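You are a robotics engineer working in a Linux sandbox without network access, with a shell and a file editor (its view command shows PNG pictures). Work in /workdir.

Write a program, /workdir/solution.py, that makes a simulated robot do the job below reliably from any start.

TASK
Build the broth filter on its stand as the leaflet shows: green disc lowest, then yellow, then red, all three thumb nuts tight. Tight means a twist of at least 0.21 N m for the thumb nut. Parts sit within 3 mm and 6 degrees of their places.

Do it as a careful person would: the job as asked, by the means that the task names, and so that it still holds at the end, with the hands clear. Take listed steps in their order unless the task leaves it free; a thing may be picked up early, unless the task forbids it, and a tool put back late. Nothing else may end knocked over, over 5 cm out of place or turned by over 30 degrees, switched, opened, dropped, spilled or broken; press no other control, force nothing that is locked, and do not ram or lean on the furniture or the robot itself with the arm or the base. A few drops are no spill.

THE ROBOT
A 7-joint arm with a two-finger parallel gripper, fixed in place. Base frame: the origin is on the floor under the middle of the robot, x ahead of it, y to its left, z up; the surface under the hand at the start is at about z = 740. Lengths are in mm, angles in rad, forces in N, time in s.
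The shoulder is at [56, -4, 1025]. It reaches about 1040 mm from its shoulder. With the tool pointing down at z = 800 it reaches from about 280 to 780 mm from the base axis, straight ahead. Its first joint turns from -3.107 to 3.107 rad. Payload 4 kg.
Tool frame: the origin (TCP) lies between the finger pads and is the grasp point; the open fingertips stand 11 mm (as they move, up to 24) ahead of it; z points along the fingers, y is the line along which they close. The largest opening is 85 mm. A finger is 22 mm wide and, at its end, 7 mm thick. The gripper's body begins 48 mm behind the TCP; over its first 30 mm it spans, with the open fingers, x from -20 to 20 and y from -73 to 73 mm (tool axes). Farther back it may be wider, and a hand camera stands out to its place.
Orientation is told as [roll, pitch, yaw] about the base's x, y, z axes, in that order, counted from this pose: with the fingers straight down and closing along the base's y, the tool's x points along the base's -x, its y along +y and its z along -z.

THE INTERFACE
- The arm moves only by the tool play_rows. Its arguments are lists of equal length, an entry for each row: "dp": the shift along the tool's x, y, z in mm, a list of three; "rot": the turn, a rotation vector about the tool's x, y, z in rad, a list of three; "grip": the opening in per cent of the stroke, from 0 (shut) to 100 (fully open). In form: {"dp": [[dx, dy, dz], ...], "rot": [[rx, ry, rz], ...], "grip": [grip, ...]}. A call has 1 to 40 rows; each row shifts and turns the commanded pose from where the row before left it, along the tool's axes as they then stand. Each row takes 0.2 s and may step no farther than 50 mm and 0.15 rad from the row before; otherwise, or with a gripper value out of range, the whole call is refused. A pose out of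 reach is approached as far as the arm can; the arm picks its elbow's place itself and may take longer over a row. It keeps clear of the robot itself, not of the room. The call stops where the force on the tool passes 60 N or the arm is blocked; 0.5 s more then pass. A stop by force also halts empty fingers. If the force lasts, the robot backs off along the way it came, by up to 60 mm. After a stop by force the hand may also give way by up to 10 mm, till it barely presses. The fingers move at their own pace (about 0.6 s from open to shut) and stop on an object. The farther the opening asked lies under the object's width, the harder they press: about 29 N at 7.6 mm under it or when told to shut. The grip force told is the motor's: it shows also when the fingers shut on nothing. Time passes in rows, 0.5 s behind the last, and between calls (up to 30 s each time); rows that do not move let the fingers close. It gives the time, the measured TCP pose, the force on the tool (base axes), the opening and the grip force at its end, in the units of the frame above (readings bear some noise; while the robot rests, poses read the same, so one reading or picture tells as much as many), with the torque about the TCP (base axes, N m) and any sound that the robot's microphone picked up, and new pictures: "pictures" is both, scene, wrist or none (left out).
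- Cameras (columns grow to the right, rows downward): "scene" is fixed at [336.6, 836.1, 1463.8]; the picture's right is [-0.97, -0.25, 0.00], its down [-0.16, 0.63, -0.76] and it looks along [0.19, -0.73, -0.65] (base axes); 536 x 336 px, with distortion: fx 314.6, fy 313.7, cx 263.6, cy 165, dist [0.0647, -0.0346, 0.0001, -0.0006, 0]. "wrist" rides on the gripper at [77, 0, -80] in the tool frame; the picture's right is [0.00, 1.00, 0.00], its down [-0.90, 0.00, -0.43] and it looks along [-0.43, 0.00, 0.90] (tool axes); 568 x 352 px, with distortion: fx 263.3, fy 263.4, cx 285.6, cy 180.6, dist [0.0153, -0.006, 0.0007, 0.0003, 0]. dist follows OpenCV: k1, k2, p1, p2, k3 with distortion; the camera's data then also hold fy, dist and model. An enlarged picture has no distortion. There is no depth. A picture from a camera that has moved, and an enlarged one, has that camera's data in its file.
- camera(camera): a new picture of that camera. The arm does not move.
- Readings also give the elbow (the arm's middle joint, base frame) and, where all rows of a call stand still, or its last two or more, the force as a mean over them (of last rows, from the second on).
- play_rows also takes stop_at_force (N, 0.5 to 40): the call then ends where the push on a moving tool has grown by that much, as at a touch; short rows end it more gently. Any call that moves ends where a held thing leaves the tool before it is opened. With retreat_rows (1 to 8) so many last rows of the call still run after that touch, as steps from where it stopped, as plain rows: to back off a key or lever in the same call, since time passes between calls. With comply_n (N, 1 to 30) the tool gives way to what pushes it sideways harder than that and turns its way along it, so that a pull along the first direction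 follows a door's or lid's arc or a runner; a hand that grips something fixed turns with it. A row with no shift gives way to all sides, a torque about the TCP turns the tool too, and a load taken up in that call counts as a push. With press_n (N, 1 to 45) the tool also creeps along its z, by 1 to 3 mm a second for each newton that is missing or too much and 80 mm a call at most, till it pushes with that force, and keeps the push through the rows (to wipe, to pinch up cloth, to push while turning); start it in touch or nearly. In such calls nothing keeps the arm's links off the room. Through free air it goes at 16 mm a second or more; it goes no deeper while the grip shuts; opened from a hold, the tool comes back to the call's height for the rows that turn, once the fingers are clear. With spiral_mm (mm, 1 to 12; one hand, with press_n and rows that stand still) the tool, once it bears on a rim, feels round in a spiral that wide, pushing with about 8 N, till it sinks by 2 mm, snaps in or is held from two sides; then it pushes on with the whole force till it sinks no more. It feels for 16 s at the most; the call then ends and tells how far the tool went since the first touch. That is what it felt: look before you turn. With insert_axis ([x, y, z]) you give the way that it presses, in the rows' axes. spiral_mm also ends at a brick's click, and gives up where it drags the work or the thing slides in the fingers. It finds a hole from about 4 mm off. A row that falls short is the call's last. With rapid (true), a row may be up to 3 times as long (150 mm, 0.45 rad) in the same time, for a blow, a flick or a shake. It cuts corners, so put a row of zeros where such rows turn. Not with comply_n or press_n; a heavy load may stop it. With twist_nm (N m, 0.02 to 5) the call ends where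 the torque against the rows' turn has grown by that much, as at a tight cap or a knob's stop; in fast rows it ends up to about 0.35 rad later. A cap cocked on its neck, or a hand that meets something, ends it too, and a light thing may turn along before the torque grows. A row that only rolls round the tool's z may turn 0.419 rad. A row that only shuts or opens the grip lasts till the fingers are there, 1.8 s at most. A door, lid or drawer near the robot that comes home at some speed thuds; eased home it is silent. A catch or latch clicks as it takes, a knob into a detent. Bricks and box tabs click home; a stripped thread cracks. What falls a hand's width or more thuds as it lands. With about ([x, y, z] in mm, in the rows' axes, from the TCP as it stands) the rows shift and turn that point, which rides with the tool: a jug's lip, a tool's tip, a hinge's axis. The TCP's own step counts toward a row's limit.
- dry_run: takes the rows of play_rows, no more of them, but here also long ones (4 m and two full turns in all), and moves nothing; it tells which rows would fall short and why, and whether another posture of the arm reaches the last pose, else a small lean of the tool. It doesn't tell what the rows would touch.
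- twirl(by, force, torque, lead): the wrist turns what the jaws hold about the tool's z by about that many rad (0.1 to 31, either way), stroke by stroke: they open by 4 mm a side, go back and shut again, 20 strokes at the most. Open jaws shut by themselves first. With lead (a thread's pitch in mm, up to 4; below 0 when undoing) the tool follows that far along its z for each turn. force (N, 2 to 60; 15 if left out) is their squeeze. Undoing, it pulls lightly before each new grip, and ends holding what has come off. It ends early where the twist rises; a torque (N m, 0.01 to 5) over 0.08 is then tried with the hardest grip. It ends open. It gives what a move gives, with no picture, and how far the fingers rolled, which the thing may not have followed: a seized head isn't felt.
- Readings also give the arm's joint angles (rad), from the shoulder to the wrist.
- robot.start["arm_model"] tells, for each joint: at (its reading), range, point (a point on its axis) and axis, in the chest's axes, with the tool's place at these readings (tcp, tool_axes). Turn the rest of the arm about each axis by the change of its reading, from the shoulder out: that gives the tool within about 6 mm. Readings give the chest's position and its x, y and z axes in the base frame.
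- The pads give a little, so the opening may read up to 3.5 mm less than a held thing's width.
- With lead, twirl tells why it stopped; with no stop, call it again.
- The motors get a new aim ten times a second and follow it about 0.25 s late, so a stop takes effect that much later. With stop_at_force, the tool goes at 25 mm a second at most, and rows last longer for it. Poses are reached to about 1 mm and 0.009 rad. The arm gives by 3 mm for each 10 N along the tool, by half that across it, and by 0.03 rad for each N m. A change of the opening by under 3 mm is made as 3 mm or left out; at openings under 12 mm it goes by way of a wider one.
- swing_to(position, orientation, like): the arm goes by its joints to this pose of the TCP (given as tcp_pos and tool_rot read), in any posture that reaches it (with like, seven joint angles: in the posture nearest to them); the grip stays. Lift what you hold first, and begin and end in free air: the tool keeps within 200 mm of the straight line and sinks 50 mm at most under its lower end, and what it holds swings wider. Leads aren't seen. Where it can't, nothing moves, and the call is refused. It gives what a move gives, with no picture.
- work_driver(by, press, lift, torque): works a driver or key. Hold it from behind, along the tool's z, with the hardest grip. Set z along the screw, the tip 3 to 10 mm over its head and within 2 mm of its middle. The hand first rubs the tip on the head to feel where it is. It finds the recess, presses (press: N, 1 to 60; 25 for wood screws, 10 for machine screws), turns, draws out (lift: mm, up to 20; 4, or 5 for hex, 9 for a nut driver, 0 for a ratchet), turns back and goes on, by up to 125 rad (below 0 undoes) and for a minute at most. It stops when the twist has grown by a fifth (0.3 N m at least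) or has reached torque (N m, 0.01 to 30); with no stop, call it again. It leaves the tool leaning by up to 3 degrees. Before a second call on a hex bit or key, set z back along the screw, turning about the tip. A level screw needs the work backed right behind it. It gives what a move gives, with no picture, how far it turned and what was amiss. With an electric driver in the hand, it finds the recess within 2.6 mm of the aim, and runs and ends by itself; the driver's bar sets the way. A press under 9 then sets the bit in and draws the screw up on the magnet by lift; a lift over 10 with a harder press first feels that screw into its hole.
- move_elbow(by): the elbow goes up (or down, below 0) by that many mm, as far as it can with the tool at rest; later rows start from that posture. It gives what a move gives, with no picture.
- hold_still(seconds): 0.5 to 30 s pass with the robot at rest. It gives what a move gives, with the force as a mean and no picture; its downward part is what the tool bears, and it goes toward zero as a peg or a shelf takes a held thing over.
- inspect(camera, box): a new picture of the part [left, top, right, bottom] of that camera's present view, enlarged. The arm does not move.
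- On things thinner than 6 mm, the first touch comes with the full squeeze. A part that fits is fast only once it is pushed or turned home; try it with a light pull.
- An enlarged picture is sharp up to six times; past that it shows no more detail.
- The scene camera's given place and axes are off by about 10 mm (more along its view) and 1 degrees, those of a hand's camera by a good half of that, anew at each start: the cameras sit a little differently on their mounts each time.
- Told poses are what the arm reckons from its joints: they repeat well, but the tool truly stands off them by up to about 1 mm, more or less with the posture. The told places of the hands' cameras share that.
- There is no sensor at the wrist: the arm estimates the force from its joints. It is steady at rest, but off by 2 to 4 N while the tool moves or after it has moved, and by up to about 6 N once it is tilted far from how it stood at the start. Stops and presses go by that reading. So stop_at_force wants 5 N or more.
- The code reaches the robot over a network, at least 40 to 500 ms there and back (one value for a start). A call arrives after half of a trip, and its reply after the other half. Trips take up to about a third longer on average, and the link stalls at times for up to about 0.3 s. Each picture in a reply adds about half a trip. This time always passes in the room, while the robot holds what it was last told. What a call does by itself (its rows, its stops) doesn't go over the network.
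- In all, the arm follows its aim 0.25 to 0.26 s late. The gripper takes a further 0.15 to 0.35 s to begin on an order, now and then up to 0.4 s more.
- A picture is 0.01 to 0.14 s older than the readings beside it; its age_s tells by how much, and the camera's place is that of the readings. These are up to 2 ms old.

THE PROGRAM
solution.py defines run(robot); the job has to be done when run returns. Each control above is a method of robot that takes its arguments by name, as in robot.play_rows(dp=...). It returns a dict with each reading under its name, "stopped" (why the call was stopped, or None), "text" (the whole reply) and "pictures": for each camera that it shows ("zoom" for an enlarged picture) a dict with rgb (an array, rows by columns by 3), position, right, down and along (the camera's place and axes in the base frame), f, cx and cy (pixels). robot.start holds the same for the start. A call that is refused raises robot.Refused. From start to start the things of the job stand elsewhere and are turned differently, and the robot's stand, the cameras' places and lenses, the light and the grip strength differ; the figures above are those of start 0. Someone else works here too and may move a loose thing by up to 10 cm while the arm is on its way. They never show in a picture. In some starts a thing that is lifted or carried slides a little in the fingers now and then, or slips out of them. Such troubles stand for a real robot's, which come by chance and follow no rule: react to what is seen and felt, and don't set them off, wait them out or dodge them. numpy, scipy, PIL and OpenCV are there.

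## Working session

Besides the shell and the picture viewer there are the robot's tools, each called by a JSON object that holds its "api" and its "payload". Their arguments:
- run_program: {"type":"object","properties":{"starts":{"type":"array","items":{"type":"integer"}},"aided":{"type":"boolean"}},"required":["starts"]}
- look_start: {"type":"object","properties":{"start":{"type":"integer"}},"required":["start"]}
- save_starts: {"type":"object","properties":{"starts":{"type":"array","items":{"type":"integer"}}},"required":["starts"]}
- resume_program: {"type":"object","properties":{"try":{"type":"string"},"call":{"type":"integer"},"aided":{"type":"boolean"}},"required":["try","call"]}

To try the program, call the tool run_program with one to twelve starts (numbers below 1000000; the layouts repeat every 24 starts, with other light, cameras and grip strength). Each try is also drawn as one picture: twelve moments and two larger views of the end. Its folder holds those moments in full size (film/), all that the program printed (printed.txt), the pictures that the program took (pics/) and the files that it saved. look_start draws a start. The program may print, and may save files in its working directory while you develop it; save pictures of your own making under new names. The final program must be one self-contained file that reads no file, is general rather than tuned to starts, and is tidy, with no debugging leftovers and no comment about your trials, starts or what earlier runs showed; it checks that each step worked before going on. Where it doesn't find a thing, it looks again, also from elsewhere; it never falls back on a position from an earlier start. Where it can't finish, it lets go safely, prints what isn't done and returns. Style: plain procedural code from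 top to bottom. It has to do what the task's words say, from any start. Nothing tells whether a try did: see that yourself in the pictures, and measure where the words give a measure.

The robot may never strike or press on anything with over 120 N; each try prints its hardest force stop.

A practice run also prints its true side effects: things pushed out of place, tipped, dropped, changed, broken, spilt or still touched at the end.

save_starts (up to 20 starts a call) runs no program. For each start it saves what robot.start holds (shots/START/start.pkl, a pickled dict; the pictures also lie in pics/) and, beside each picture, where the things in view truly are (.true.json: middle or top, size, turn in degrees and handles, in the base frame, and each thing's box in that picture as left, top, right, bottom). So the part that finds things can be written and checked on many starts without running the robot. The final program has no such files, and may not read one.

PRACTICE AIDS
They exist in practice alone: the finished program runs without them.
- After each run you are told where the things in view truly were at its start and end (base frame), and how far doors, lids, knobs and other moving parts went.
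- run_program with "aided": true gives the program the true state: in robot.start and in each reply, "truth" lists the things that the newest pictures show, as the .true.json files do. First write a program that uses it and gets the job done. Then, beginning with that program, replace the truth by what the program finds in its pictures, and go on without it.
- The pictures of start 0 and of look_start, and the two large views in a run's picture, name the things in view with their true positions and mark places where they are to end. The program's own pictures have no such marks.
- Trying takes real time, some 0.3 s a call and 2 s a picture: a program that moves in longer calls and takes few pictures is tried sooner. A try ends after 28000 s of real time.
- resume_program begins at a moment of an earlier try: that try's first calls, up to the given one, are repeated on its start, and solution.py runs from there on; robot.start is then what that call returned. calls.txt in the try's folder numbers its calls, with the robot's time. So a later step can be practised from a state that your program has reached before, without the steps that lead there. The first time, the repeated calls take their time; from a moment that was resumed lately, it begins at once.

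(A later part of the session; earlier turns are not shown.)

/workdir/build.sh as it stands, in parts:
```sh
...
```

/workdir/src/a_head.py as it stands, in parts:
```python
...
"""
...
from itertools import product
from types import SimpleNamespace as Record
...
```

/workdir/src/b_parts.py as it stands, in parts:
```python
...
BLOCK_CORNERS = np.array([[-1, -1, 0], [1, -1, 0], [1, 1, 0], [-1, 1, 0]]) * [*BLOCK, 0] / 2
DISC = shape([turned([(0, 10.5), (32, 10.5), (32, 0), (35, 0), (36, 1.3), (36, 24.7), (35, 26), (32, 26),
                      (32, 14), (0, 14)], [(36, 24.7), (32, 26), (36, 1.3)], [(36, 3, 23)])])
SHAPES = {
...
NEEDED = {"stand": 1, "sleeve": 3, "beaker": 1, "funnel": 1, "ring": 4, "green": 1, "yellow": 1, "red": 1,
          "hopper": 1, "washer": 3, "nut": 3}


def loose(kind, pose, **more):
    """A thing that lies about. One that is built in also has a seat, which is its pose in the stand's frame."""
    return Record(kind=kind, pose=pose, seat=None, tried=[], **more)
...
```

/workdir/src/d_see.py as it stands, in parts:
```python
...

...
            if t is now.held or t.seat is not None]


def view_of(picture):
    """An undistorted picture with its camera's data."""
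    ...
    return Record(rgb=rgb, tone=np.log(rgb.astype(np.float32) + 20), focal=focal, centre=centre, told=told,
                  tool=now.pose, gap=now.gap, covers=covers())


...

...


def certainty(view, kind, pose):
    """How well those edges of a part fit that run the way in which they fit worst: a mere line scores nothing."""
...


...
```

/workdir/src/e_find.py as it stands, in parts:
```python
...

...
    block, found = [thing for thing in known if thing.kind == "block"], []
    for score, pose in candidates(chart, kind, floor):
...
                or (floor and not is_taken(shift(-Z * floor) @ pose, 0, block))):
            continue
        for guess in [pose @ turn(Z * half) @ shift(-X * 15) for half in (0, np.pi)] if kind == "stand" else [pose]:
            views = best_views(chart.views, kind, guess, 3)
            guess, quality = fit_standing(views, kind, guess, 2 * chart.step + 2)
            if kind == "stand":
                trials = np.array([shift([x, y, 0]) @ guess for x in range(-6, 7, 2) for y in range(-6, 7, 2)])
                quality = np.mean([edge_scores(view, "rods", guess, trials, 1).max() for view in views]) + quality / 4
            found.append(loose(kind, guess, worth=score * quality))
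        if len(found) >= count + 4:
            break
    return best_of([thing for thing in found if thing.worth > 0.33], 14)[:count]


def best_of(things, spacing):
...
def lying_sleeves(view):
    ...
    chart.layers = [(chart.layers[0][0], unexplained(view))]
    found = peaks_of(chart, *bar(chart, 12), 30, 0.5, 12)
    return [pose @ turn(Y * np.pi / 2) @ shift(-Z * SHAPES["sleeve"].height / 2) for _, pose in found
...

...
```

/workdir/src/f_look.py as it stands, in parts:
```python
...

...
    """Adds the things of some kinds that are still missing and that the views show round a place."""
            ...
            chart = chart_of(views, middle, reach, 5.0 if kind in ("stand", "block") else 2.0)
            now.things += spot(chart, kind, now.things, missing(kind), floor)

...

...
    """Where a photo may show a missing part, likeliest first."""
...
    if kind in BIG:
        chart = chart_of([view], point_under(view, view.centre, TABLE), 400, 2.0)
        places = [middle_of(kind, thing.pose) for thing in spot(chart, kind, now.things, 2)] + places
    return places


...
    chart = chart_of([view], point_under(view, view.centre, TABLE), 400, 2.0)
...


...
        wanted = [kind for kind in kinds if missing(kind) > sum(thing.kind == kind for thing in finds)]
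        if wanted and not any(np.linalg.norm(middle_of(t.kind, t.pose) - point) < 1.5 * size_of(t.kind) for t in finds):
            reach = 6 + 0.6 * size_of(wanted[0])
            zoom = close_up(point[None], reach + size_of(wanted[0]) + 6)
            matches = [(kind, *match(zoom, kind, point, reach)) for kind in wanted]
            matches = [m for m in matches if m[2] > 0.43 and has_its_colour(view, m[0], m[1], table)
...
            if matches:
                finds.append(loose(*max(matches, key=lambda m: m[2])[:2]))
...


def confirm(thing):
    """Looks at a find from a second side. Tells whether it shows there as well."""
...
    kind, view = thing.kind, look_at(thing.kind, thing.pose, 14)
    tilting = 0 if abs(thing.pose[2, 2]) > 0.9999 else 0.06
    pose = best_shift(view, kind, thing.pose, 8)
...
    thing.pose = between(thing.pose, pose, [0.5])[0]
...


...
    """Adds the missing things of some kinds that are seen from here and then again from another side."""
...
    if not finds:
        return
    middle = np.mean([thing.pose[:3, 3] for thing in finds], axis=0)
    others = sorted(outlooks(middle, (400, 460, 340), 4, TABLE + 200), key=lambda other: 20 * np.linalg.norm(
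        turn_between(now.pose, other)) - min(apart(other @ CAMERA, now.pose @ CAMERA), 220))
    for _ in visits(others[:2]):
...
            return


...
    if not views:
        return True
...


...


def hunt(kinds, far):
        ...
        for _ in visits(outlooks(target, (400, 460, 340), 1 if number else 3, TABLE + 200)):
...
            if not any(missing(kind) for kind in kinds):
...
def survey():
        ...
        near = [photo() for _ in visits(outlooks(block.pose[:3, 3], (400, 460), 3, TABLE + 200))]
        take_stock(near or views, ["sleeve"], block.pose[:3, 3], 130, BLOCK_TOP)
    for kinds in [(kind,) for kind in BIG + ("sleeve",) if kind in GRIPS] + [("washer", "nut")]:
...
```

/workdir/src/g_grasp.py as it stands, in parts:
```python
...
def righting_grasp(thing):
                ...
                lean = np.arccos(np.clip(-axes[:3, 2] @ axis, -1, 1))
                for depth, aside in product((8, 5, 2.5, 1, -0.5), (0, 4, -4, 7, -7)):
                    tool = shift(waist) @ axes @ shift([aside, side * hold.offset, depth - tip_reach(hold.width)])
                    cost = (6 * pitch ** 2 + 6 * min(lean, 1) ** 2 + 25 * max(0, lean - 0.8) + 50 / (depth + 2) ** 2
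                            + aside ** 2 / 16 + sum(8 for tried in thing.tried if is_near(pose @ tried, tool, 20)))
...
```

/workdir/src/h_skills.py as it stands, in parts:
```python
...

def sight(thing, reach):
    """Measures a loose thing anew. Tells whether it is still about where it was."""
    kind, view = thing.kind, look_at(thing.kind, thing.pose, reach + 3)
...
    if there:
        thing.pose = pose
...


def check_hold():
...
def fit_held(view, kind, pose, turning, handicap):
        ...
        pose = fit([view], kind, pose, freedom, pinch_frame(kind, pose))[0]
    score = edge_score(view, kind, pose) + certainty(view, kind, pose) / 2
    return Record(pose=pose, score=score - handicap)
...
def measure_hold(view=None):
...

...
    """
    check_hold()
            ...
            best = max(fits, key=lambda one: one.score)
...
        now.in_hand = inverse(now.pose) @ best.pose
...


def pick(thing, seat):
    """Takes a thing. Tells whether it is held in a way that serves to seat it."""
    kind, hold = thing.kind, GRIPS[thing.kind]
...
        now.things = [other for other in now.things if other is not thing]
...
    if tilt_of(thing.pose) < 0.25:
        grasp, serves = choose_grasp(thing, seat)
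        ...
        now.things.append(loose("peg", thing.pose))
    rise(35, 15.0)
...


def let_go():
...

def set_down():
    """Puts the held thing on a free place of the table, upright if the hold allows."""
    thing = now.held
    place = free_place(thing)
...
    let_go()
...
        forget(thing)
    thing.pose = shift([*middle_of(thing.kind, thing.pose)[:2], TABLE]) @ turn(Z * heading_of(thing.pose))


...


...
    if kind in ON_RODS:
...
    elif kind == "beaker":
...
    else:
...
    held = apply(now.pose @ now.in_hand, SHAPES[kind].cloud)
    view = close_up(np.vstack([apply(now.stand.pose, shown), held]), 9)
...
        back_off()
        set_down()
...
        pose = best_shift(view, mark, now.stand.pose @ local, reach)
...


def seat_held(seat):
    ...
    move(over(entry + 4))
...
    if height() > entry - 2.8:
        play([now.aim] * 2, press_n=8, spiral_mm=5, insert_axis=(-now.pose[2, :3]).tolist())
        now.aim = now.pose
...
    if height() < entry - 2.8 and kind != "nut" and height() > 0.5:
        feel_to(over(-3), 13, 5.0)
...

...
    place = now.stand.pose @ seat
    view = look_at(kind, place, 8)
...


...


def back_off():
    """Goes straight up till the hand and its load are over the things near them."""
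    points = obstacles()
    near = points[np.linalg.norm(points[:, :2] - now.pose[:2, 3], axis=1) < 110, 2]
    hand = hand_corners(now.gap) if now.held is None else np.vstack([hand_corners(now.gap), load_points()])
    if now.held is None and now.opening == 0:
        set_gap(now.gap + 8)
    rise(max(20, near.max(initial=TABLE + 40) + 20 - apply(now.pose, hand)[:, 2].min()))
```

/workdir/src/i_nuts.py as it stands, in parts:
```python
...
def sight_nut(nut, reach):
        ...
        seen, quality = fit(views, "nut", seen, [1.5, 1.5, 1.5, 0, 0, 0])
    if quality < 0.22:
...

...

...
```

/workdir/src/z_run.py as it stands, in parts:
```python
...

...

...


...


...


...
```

View /tmp/m.png

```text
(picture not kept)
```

```bash
cd /workdir
python - <<'EOF'
import sys;sys.path.insert(0,'dev')
from ed import *
sub('b_parts.py','[(0, 12), (32, 12), (32, 0)','[(0, 10.5), (32, 10.5), (32, 0)')
sub('b_parts.py','(32, 13), (0, 13)]','(32, 14), (0, 14)]')
sub('b_parts.py','"nut": 3}\n\n\n\n','"nut": 3}\n\n\n')
sub('d_see.py','''def certainty(view, kind, pose):''','''def edge_score(view, kind, pose):
    """How well a part's edges lie on a picture's: about 0.6 where it is there, and 0.2 where it is not."""
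    return edge_scores(view, kind, pose, pose[None], 0.35)[0]


def certainty(view, kind, pose):''')
sub('h_skills.py','edge_scores(view, kind, pose, pose[None], 0.4)[0] + certainty','edge_score(view, kind, pose) + certainty')
sub('e_find.py','30, 0.15, 12)','30, 0.5, 12)')
redef('e_find.py','spot','''
def spot(chart, kind, known, count, floor=0.0):
    """Up to count upright things of a kind that a chart shows besides the known ones, on the table or the block."""
    block, found = [thing for thing in known if thing.kind == "block"], []
    for score, pose in candidates(chart, kind, floor):
        if (not 250 < np.linalg.norm(pose[:2, 3]) < 980 or is_taken(pose, 9 if kind == "sleeve" else 30, known)
                or (floor and not is_taken(shift(-Z * floor) @ pose, 0, block))):
            continue
        for guess in [pose @ turn(Z * half) @ shift(-X * 15) for half in (0, np.pi)] if kind == "stand" else [pose]:
            views = best_views(chart.views, kind, guess, 3)
            guess, quality = fit_standing(views, kind, guess, 2 * chart.step + 2)
            if kind == "stand":
                trials = np.array([shift([x, y, 0]) @ guess for x in range(-6, 7, 2) for y in range(-6, 7, 2)])
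                quality = np.mean([edge_scores(view, "rods", guess, trials, 1).max() for view in views]) + quality / 4
            found.append(loose(kind, guess, worth=score * quality))
        if len(found) >= count + 4:
            break
    return best_of([thing for thing in found if thing.worth > 0.33], 14)[:count]
''')
sub('f_look.py','def take_stock(views, kinds, middle, reach):','def take_stock(views, kinds, middle, reach, floor=0.0):')
sub('f_look.py','spot(chart, kind, now.things, missing(kind))','spot(chart, kind, now.things, missing(kind), floor)')
sub('f_look.py','block.pose[:3, 3], 130)','block.pose[:3, 3], 130, BLOCK_TOP)')
redef('f_look.py','proposals','''
def proposals(view, kind):
    """Where a photo may show a missing part, likeliest first."""
    small = size_of(kind) < 30
    places = [point for score, point in strangers(view, kind) if score > (0.08 if small else 0.015)][:14 if small else 6]
    if kind in BIG:
        chart = chart_of([view], point_under(view, view.centre, TABLE), 400, 2.0)
        places = [middle_of(kind, thing.pose) for thing in spot(chart, kind, now.things, 2)] + places
    return places


def sleeves_in(view):
    """The sleeves that a photo may show besides the known ones, standing or lying."""
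    chart = chart_of([view], point_under(view, view.centre, TABLE), 400, 2.0)
    standing = [thing for floor in (BLOCK_TOP, 0.0) for thing in spot(chart, "sleeve", now.things, 2, floor)]
    finds = best_of(standing, 14) + [loose("sleeve", pose) for pose in lying_sleeves(view)[:3]]
    return [thing for thing in finds if not is_known("sleeve", thing.pose, now.things + now.mirages)]


def parts_in(view, kinds, places):
    """The missing parts of some kinds that a photo shows, lying anyhow, each checked in an enlarged picture."""
    table, finds = np.median(np.log(view.rgb[::4, ::4].reshape(-1, 3) + 6.0), axis=0), []
    for point in list(places) + proposals(view, kinds[0]):
        wanted = [kind for kind in kinds if missing(kind) > sum(thing.kind == kind for thing in finds)]
        if wanted and not any(np.linalg.norm(middle_of(t.kind, t.pose) - point) < 1.5 * size_of(t.kind) for t in finds):
            reach = 6 + 0.6 * size_of(wanted[0])
            zoom = close_up(point[None], reach + size_of(wanted[0]) + 6)
            matches = [(kind, *match(zoom, kind, point, reach)) for kind in wanted]
            matches = [m for m in matches if m[2] > 0.43 and has_its_colour(view, m[0], m[1], table)
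                       and not is_known(m[0], m[1], now.things + now.mirages + finds)]
            if matches:
                finds.append(loose(*max(matches, key=lambda m: m[2])[:2]))
    return finds
''')
redef('f_look.py','confirm','''
def confirm(thing):
    """Looks at a find from a second side. Tells whether it shows there as well."""
    if thing.kind == "sleeve" and tilt_of(thing.pose) > 1:
        return any(is_known("sleeve", pose, [thing], 22) and abs(pose[:3, 2] @ thing.pose[:3, 2]) > 0.95
                   for pose in lying_sleeves(photo()))
    kind, view = thing.kind, look_at(thing.kind, thing.pose, 14)
    tilting = 0 if abs(thing.pose[2, 2]) > 0.9999 else 0.06
    pose = best_shift(view, kind, thing.pose, 8)
    pose = home_in([view], kind, pose, np.eye(4), [1, 1, 0, tilting, tilting, 0.02 + tilting])[0]
    thing.pose = between(thing.pose, pose, [0.5])[0]
    return certainty(view, kind, pose) > (0.33 if kind == "sleeve" else 0.43)
''')
redef('f_look.py','search','''
def search(kinds, places):
    """Adds the missing things of some kinds that are seen from here and then again from another side."""
    finds = sleeves_in(photo()) if kinds == ("sleeve",) else parts_in(photo(), kinds, places)
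    if not finds:
        return
    middle = np.mean([thing.pose[:3, 3] for thing in finds], axis=0)
    others = sorted(outlooks(middle, (400, 460, 340), 4, TABLE + 200), key=lambda other: 20 * np.linalg.norm(
        turn_between(now.pose, other)) - min(apart(other @ CAMERA, now.pose @ CAMERA), 220))
    for _ in visits(others[:2]):
        for thing in finds:
            if missing(thing.kind) and not is_known(thing.kind, thing.pose, now.things) and confirm(thing):
                now.things.append(thing)
                widen_area([thing])
        if all(not missing(t.kind) or is_known(t.kind, t.pose, now.things) for t in finds):
            return


def study(thing):
    """Measures a thing that lies anyhow in close views from several sides. Tells whether it is there."""
    kind, middle = thing.kind, middle_of(thing.kind, thing.pose)
    views = [close_up(middle[None], size_of(kind) + 20) for _ in visits(outlooks(middle, (230, 280, 340), 3))]
    if not views:
        return True
    guesses = [thing.pose] + [match(view, kind, middle, 12)[0] for view in views]
    for spreads in ([4, 4, 4, 0.1, 0.1, 0.1], [1.5, 1.5, 1.5, 0.05, 0.05, 0.05]):
        fits = sorted((home_in(views, kind, guess, np.eye(4), spreads) for guess in guesses), key=lambda one: -one[1])
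        guesses = [pose for pose, _ in fits[:2]]
    pose = fit(views, kind, guesses[0], [1, 1, 1, 0.03, 0.03, 0.03])[0]
    thing.pose = flipped(kind, pose) if kind in SYMMETRIC and pose[2, 2] < 0 else pose
    return fits[0][1] > 0.34
''')
redef('f_look.py','is_known','''
def is_known(kind, pose, things, within=14):
    middle = middle_of(kind, pose)
    return any(np.linalg.norm(middle - middle_of(t.kind, t.pose)) < within for t in things if t.kind in NEEDED)
''')
sub('f_look.py','search(kinds, 0.08 if size_of(kind) < 30 else 0.015, on_stand)','search(kinds, on_stand)')
# righting
sub('g_grasp.py','product((8, 5, 2.5), (0, 4, -4, 7, -7))','product((8, 5, 2.5, 1, -0.5), (0, 4, -4, 7, -7))')
sub('g_grasp.py','+ 25 / depth ** 2','+ 50 / (depth + 2) ** 2')
# skills
redef('h_skills.py','sight','''
def sight(thing, reach):
    """Measures a loose thing anew. Tells whether it is still about where it was."""
    kind, view = thing.kind, look_at(thing.kind, thing.pose, reach + 3)
    pose = fit_standing([view], kind, thing.pose, reach)[0]
    there = edge_score(view, kind, pose) > 0.33
    if there:
        thing.pose = pose
    return there
''')
sub('h_skills.py','''    """Measures how the held thing lies in the fingers. A slide or a turn in them is believed only where it is clear."""''','''    """Measures how the held thing lies in the fingers, and tells whether that can be seen.

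    A slide or a turn in them is believed only where it fits clearly better.
    """''')
sub('h_skills.py','''    if best.score < 0.4:
        raise Trouble(f"it cannot be seen how the {kind} lies in the fingers")
    now.in_hand = inverse(now.pose) @ best.pose
    return best.score
''','''    if best.score > 0.4:
        now.in_hand = inverse(now.pose) @ best.pose
    return best.score > 0.4
''')
sub('h_skills.py','''    kind, hold = thing.kind, GRIPS[thing.kind]
    if tilt_of(thing.pose) < 0.25:''','''    kind, hold = thing.kind, GRIPS[thing.kind]
    if tilt_of(thing.pose) > 0.01 and not study(thing):
        now.things = [other for other in now.things if other is not thing]
        now.mirages.append(thing)
        raise Trouble(f"what looked like the {kind} is none")
    if tilt_of(thing.pose) < 0.25:''')
sub('h_skills.py','''    rise(35, 15.0)
    measure_hold()
    return serves
''','''    rise(35, 15.0)
    return measure_hold() and serves and tilt_of(now.pose @ now.in_hand) < 0.3
''')
redef('h_skills.py','set_down','''
def set_down():
    """Puts the held thing on a free place of the table, upright if the hold allows."""
    thing = now.held
    place = free_place(thing)
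    travel(shift(Z * 40) @ putting_down(place))
    seen = measure_hold()
    move(shift(Z * 30) @ putting_down(place))
    feel_to(shift(-Z * 0.5) @ putting_down(place), 7, 5.0)
    let_go()
    if not seen or tilt_of(thing.pose) > (0.17 if thing.kind == "sleeve" else 0.5):
        forget(thing)
    thing.pose = shift([*middle_of(thing.kind, thing.pose)[:2], TABLE]) @ turn(Z * heading_of(thing.pose))
''')
redef('h_skills.py','sight_seat','''
def stack():
    """The parts that sit on the stand's axis, from the top down."""
    return sorted((t for t in now.things if t.seat is not None and apart(t.seat, np.eye(4)) < 5),
                  key=lambda t: -t.seat[2, 3])


def sight_seat(kind):
    """Measures anew the held thing and what it is to go onto, and corrects the stand's place by that."""
    if kind in ON_RODS:
        marks, shown = [("rods", np.eye(4))], np.vstack([np.array(RODS) + Z * h for h in (ROD_TOP, ROD_TOP - 25)])
    elif kind == "beaker":
        marks, shown = [("stand", np.eye(4))], circle(60, PLATE_TOP, 12)
    else:
        marks = [(t.kind, t.seat) for t in stack()[:1] + things_of("funnel")]
        shown = apply(marks[0][1], circle(52, SHAPES[marks[0][0]].height, 12))
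    held = apply(now.pose @ now.in_hand, SHAPES[kind].cloud)
    view = close_up(np.vstack([apply(now.stand.pose, shown), held]), 9)
    if not measure_hold(view) or tilt_of(now.pose @ now.in_hand) > 0.25:
        back_off()
        set_down()
        raise Trouble(f"the {kind} had shifted in the fingers")
    view.covers = covers()
    for reach, (mark, local) in product((5, 14), marks):
        pose = best_shift(view, mark, now.stand.pose @ local, reach)
        pose = fit([view], mark, pose, [2, 2, 0, 0, 0, 0.01 if kind in EARED else 0])[0]
        if edge_score(view, mark, pose) > (0.33 if mark == "rods" else 0.4):
            return set_stand(pose @ inverse(local))
    if not now.stand_checked:
        raise Trouble("the stand is not as it was")
''')
sub('d_see.py','''    covers = [(t.kind, now.pose @ now.in_hand if t is now.held else t.pose) for t in now.things
              if t is now.held or t.seat is not None]
''','')
sub('d_see.py','covers=covers)','covers=covers())')
sub('d_see.py','def view_of(picture):','''def covers():
    """The parts that may hide others: the held one and those that are built in."""
    return [(t.kind, now.pose @ now.in_hand if t is now.held else t.pose) for t in now.things
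            if t is now.held or t.seat is not None]


def view_of(picture):''')
sub('h_skills.py','sight_seat(kind, seat, 5)','sight_seat(kind)')
sub('h_skills.py','''    feel_to(over(entry - (5.5 if kind == "nut" else 9)), 8, 3.0)
    if height() > entry - 2.8:
        play([now.aim] * 2, press_n=8, spiral_mm=5, insert_axis=(-now.pose[2, :3]).tolist())
        now.aim = now.pose
''','''    feel_to(over(entry - (7.5 if kind == "nut" else 9)), 12 if kind == "nut" else 8, 3.0)
    if height() > entry - 2.8:
        play([now.aim] * 2, press_n=8, spiral_mm=5, insert_axis=(-now.pose[2, :3]).tolist())
        now.aim = now.pose
        if height() < entry - 2.8:
            found = ((now.stand.pose @ seat)[:3, 3] - (now.pose @ now.in_hand)[:3, 3]) * [1, 1, 0]
            now.in_hand = inverse(now.pose) @ shift(found) @ now.pose @ now.in_hand
''')
redef('h_skills.py','sits','''
def sits(kind, seat):
    """Whether a look shows a part on its seat. Those of the stack must show clearly, as the one below is like them."""
    place = now.stand.pose @ seat
    view = look_at(kind, place, 8)
    pose = fit([view], kind, best_shift(view, kind, place, 2), [2, 2, 1, 0.03, 0.03, 0])[0]
    least = 0.27 if size_of(kind) < 20 or kind == "sleeve" else 0.38 if kind in EARED else 0.54
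    return (edge_score(view, kind, pose) > least and tilt_of(pose) < 0.04 + 1 / size_of(kind)
            and np.linalg.norm(middle_of(kind, pose) - middle_of(kind, place)) < 3)


def is_in_place(kind, seat):
    """Whether a part is seen on its seat from one of three sides."""
    poses = outlooks(middle_of(kind, now.stand.pose @ seat), (260, 300, 220), 3)
    return any(sits(kind, seat) for _ in visits(poses))


def back_off():
    """Goes straight up till the hand and its load are over the things near them."""
    points = obstacles()
    near = points[np.linalg.norm(points[:, :2] - now.pose[:2, 3], axis=1) < 110, 2]
    hand = hand_corners(now.gap) if now.held is None else np.vstack([hand_corners(now.gap), load_points()])
    if now.held is None and now.opening == 0:
        set_gap(now.gap + 8)
    rise(max(20, near.max(initial=TABLE + 40) + 20 - apply(now.pose, hand)[:, 2].min()))
''')
sub('i_nuts.py','''        sight_nut(nut, 2.5)
        turn_on''','''        run_down(nut)
        turn_on''')
sub('i_nuts.py','''    if quality < 0.22:
        raise''','''    if quality < 0.22:
        nut.tried.append(now.pose)
        if len(nut.tried) > 1:
            forget(nut)
        raise''')
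sub('i_nuts.py','''    nut.seat, nut.offset = shift([*seat[:2, 3], ROD_TOP - 6]), np.zeros(3)
    now.held, nut.pose = None, now.stand.pose @ nut.seat
    return nut''','''    nut.seat, nut.offset, nut.tried = shift([*seat[:2, 3], ROD_TOP - 6]), np.zeros(3), []
    now.held, nut.pose = None, now.stand.pose @ nut.seat''')
sub('i_nuts.py','''        travel(wrench_pose(nut, -SWIVEL, 22))''','''        now.opening = NUT_OPEN
        travel(wrench_pose(nut, -SWIVEL, 22))''')
s=open('src/z_run.py').read()
i=s.index('def back_off');s=s[:i]+'''def steps_left():
    def is_done(kind, seat):
        return any(t.seat is not None and apart(t.seat, seat) < 5 and abs(t.seat[2, 3] - seat[2, 3]) < 20
                   for t in things_of(kind))

    return [(kind, seat) for kind, seat in steps() if not is_done(kind, seat)]


def take(kind, seat):
    """Gets a part of a kind into the fingers, so that it can be seated."""
    for _ in range(5):
        if not any(thing.seat is None for thing in things_of(kind)) and not hunt((kind,), True):
            now.mirages = []
            raise Trouble(f"no {kind} was found")
        thing = min((t for t in things_of(kind) if t.seat is None),
                    key=lambda t: apart(t.pose, shift(now.shoulder)) + 300 * len(t.tried))
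        if pick(thing, seat):
            return
        set_down()
    raise Trouble(f"the {kind} could not be taken in a way that serves")


def put(seat):
    """Seats the held thing and checks that it is there."""
    thing, seat = now.held, seat_held(seat)
    if thing.kind == "nut":
        start_nut(seat)
        run_down(thing)
        return leave_nut()
    let_go()
    thing.seat, thing.pose = seat, now.stand.pose @ seat
    if not sits(thing.kind, seat) and not is_in_place(thing.kind, seat):
        forget(thing)
        raise Trouble(f"the {thing.kind} is not seen on its seat")


def look_round(place):
    """Checks the loose things round a place, and looks for those that have gone."""
    near = [t for t in now.things if t.kind in GRIPS and t.seat is None and t is not now.held
            and apart(t.pose, place) < 150]
    for _ in visits(outlooks(place[:3, 3] * [1, 1, 0] + Z * TABLE, (400, 460, 340), 3, TABLE + 200) if near else ()):
        near = [thing for thing in near if not sight(thing, 6)]
        if not near:
            break
    for thing in near:
        forget(thing)
    for kind in {thing.kind for thing in near}:
        hunt((kind,), False)


def recover(kind, seat, mishaps):
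    """Gets clear after a mishap at a step, and takes in how things are now."""
    place = now.pose
    back_off()
    if now.held is not None and (mishaps % 2 == 0 or now.held.kind != kind):
        set_down()
    if apart(place, now.stand.pose) < 200:
        find_stand()
        now.stand_checked = True
        if missing(kind) and kind != "nut" and is_in_place(kind, seat):
            now.things.append(loose(kind, now.stand.pose @ seat))
            now.things[-1].seat = seat
        elif not missing(kind) and apart(seat, np.eye(4)) < 5 and len(stack()) > 1:
            top = stack()[0]
            if not is_in_place(top.kind, top.seat):
                forget(top)
    look_round(place)


def build():
    """Does the steps of the leaflet that are left, with new attempts after mishaps, and tightens the nuts."""
    mishaps, failed = Counter(), False
    while True:
        left = steps_left()
        kind, seat = (left or steps()[-1:])[0]
        try:
            if failed:
                failed = False
                recover(kind, seat, mishaps[len(left)])
            elif not left:
                return tighten()
            else:
                if now.held is not None and now.held.kind != kind:
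                    set_down()
                if now.held is None:
                    take(kind, seat)
                put(seat)
                now.stand_checked = False
        except Trouble as trouble:
            print(f"{kind}: {trouble}; trying again.")
            failed = True
            mishaps[len(steps_left())] += 1
            if max(mishaps.values()) > 9:
                raise


def prepare():
    """Surveys the table, and after a mishap gets clear and does so again."""
    for attempts_left in (2, 1, 0):
        try:
            return survey()
        except Trouble as trouble:
            if not attempts_left:
                raise
            print(f"{trouble}; looking again.")
            back_off()


def withdraw():
    """Puts down what is held and takes the hand clear of everything."""
    try:
        back_off()
        if now.held is not None:
            set_down()
        travel(overview_pose(azimuth_of(now.pose[:3, 3])))
    except (Trouble, now.robot.Refused) as trouble:
        print(f"The hand could not be parked: {trouble}.")


def run(robot):
    begin(robot)
    try:
        prepare()
        build()
        print("The filter is built and all three nuts are tight.")
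    except (Trouble, robot.Refused) as trouble:
        print(f"Stopped: {trouble}. Not done: {''.join(kind + ', ' for kind, _ in steps_left())}tightening the nuts.")
    withdraw()
'''
s=s.replace("    now.spread, now.area =","    now.mirages, now.stand_checked = [], False\n    now.spread, now.area =")
open('src/z_run.py','w').write(s)
sub('a_head.py','from itertools import product','from collections import Counter\nfrom itertools import product')
EOF
cat > dev/e12.py <<'EOF'
# full run with checkpoints and, with DROPS, deliberate drops.  RESUME: run name prefix; the checkpoint is matched by pose
RESUME=None
LAST=99
DROPS=0
import glob,os
_print=print
def print(*a):
    _print(f'#{now.robot.n}',*a);DETAIL.append('!! '+' '.join(map(str,a)))
_match=match
def match(view,kind,point,reach):
    p,s=_match(view,kind,point,reach);MATCH.append((now.robot.n,kind,point,p,s));return p,s
MATCH=[]
_confirm=confirm
def confirm(thing):
    ok=_confirm(thing);FITS.append((now.robot.n,'conf',thing.kind,thing.pose,ok));DETAIL.append(f'   conf {thing.kind} {middle_of(thing.kind,thing.pose).round().tolist()} tilt {np.degrees(tilt_of(thing.pose)):.0f} {ok}');return ok
_study=study
def study(thing):
    ok=_study(thing);m=middle_of(thing.kind,thing.pose);DETAIL.append(f'   study {thing.kind} {m.round(1).tolist()} tilt {np.degrees(tilt_of(thing.pose)):.0f} {ok} true {tr(NAME.get(thing.kind,thing.kind),m)}');return ok
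class Enough(Exception): pass
_take=take
def take(kind,seat):
    i=19-len(steps_left())
    if i>LAST: raise Enough()
    checkpoint(i);return _take(kind,seat)
_tighten=tighten
def tighten():
    checkpoint(19);return _tighten()
_seat_held=seat_held
DROPPED=set()
def seat_held(seat):
    i=19-len(steps_left())
    if DROPS and i not in DROPPED and i in PLAN:
        DROPPED.add(i);kind=now.held.kind
        c,s=best_seating(kind,seat,now.in_hand,obstacles())
        rows=paced(way_to(now.stand.pose@shift(Z*(entry_height(kind,s)+25))@s@inverse(now.in_hand)),42.0)
        ok=[k for k,p in enumerate(rows) if p[2,3]<1010 and apart(p,now.stand.pose)>150] or [0]
        k=ok[int(RNG.random()*len(ok))]
        print(f'DROP {kind} at {rows[k][:3,3].round().tolist()}')
        rows=rows[:k+4];play(rows,[0.0]*min(k,len(rows))+[min(85,GRIPS[kind].width+12)]*(len(rows)-min(k,len(rows))))
        thing=now.held;now.held=None;thing.pose=now.pose@now.in_hand;forget(thing);raise Trouble('dropped')
    return _seat_held(seat)
def experiment(robot):
    global RNG,PLAN
    RNG=np.random.default_rng(int(abs(robot.start['tcp_pos'][0])*10));PLAN=set(RNG.choice(19,DROPS,replace=False).tolist())
    try:
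        if RESUME:
            for path in sorted(glob.glob(f'/workdir/runs/{RESUME}*/ckpt.pkl')):
                for n,b in pickle.load(open(path,'rb')).items():
                    if np.linalg.norm(pickle.loads(b)[1]['pose'][:3,3]-robot.start['tcp_pos'])<0.3: found=(os.path.basename(os.path.dirname(path)),n)
            begin(robot);restore(robot,*found)
        else: begin(robot);prepare()
        build();print('DONE')
    except Enough: print('ENOUGH')
    except Trouble as e: print('STOPPED',e)
    finally: pickle.dump(MATCH,open('match.pkl','wb'))
    withdraw()
EOF
sed -i "s#glob.glob(f'/workdir/runs/{run}\*/ckpt.pkl')\[0\]#f'/workdir/runs/{run}/ckpt.pkl'#" dev/hook.py
python -m pyflakes <(cat src/*.py) 2>&1 | head; ./build.sh dev dev/e12.py; cat > /tmp/t.py <<'EOF'
exec(open('/workdir/dev/state.py').read())
state('035_start11',13)
for w in things_of('washer')+things_of('nut'):
    if w.seat is None and tilt_of(w.pose)>0.2:
        try: g=righting_grasp(w);T=w.pose@g;print('   ok',np.degrees(np.pi-tilt_of(T)).round(),apply(inverse(T),middle_of(w.kind,w.pose)).round(1))
        except Trouble as e: print('  ',e)
EOF
python /tmp/t.py
```

```text
python3.13: No module named pyflakes
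2200 solution.py
   ok 26.0 [ 3.9  0.  24.7]
   ok 0.0 [-1.8 -0.  24.4]
```

```bash
cd /workdir && sed -i 's/^DROPS=0/DROPS=1/' dev/e12.py && ./build.sh dev dev/e12.py && python - <<'EOF'
import ast,builtins,glob
src=''.join(open(f).read() for f in sorted(glob.glob('/workdir/src/*.py')))
t=ast.parse(src)
defined={n.id for n in ast.walk(t) if isinstance(n,ast.Name) and isinstance(n.ctx,ast.Store)}|{n.name for n in ast.walk(t) if isinstance(n,(ast.FunctionDef,ast.ClassDef))}|{n.arg for n in ast.walk(t) if isinstance(n,ast.arg)}|{(a.asname or a.name) for n in ast.walk(t) if isinstance(n,(ast.Import,ast.ImportFrom)) for a in n.names}|set(dir(builtins))|{n.name for n in ast.walk(t) if isinstance(n,ast.ExceptHandler)}
used={n.id for n in ast.walk(t) if isinstance(n,ast.Name) and isinstance(n.ctx,ast.Load)}
print('undefined',used-defined);print('unused',[n.name for n in t.body if isinstance(n,ast.FunctionDef) and n.name not in used])
EOF
```

```text
2200 solution.py
undefined set()
unused ['wrap', 'run']
```

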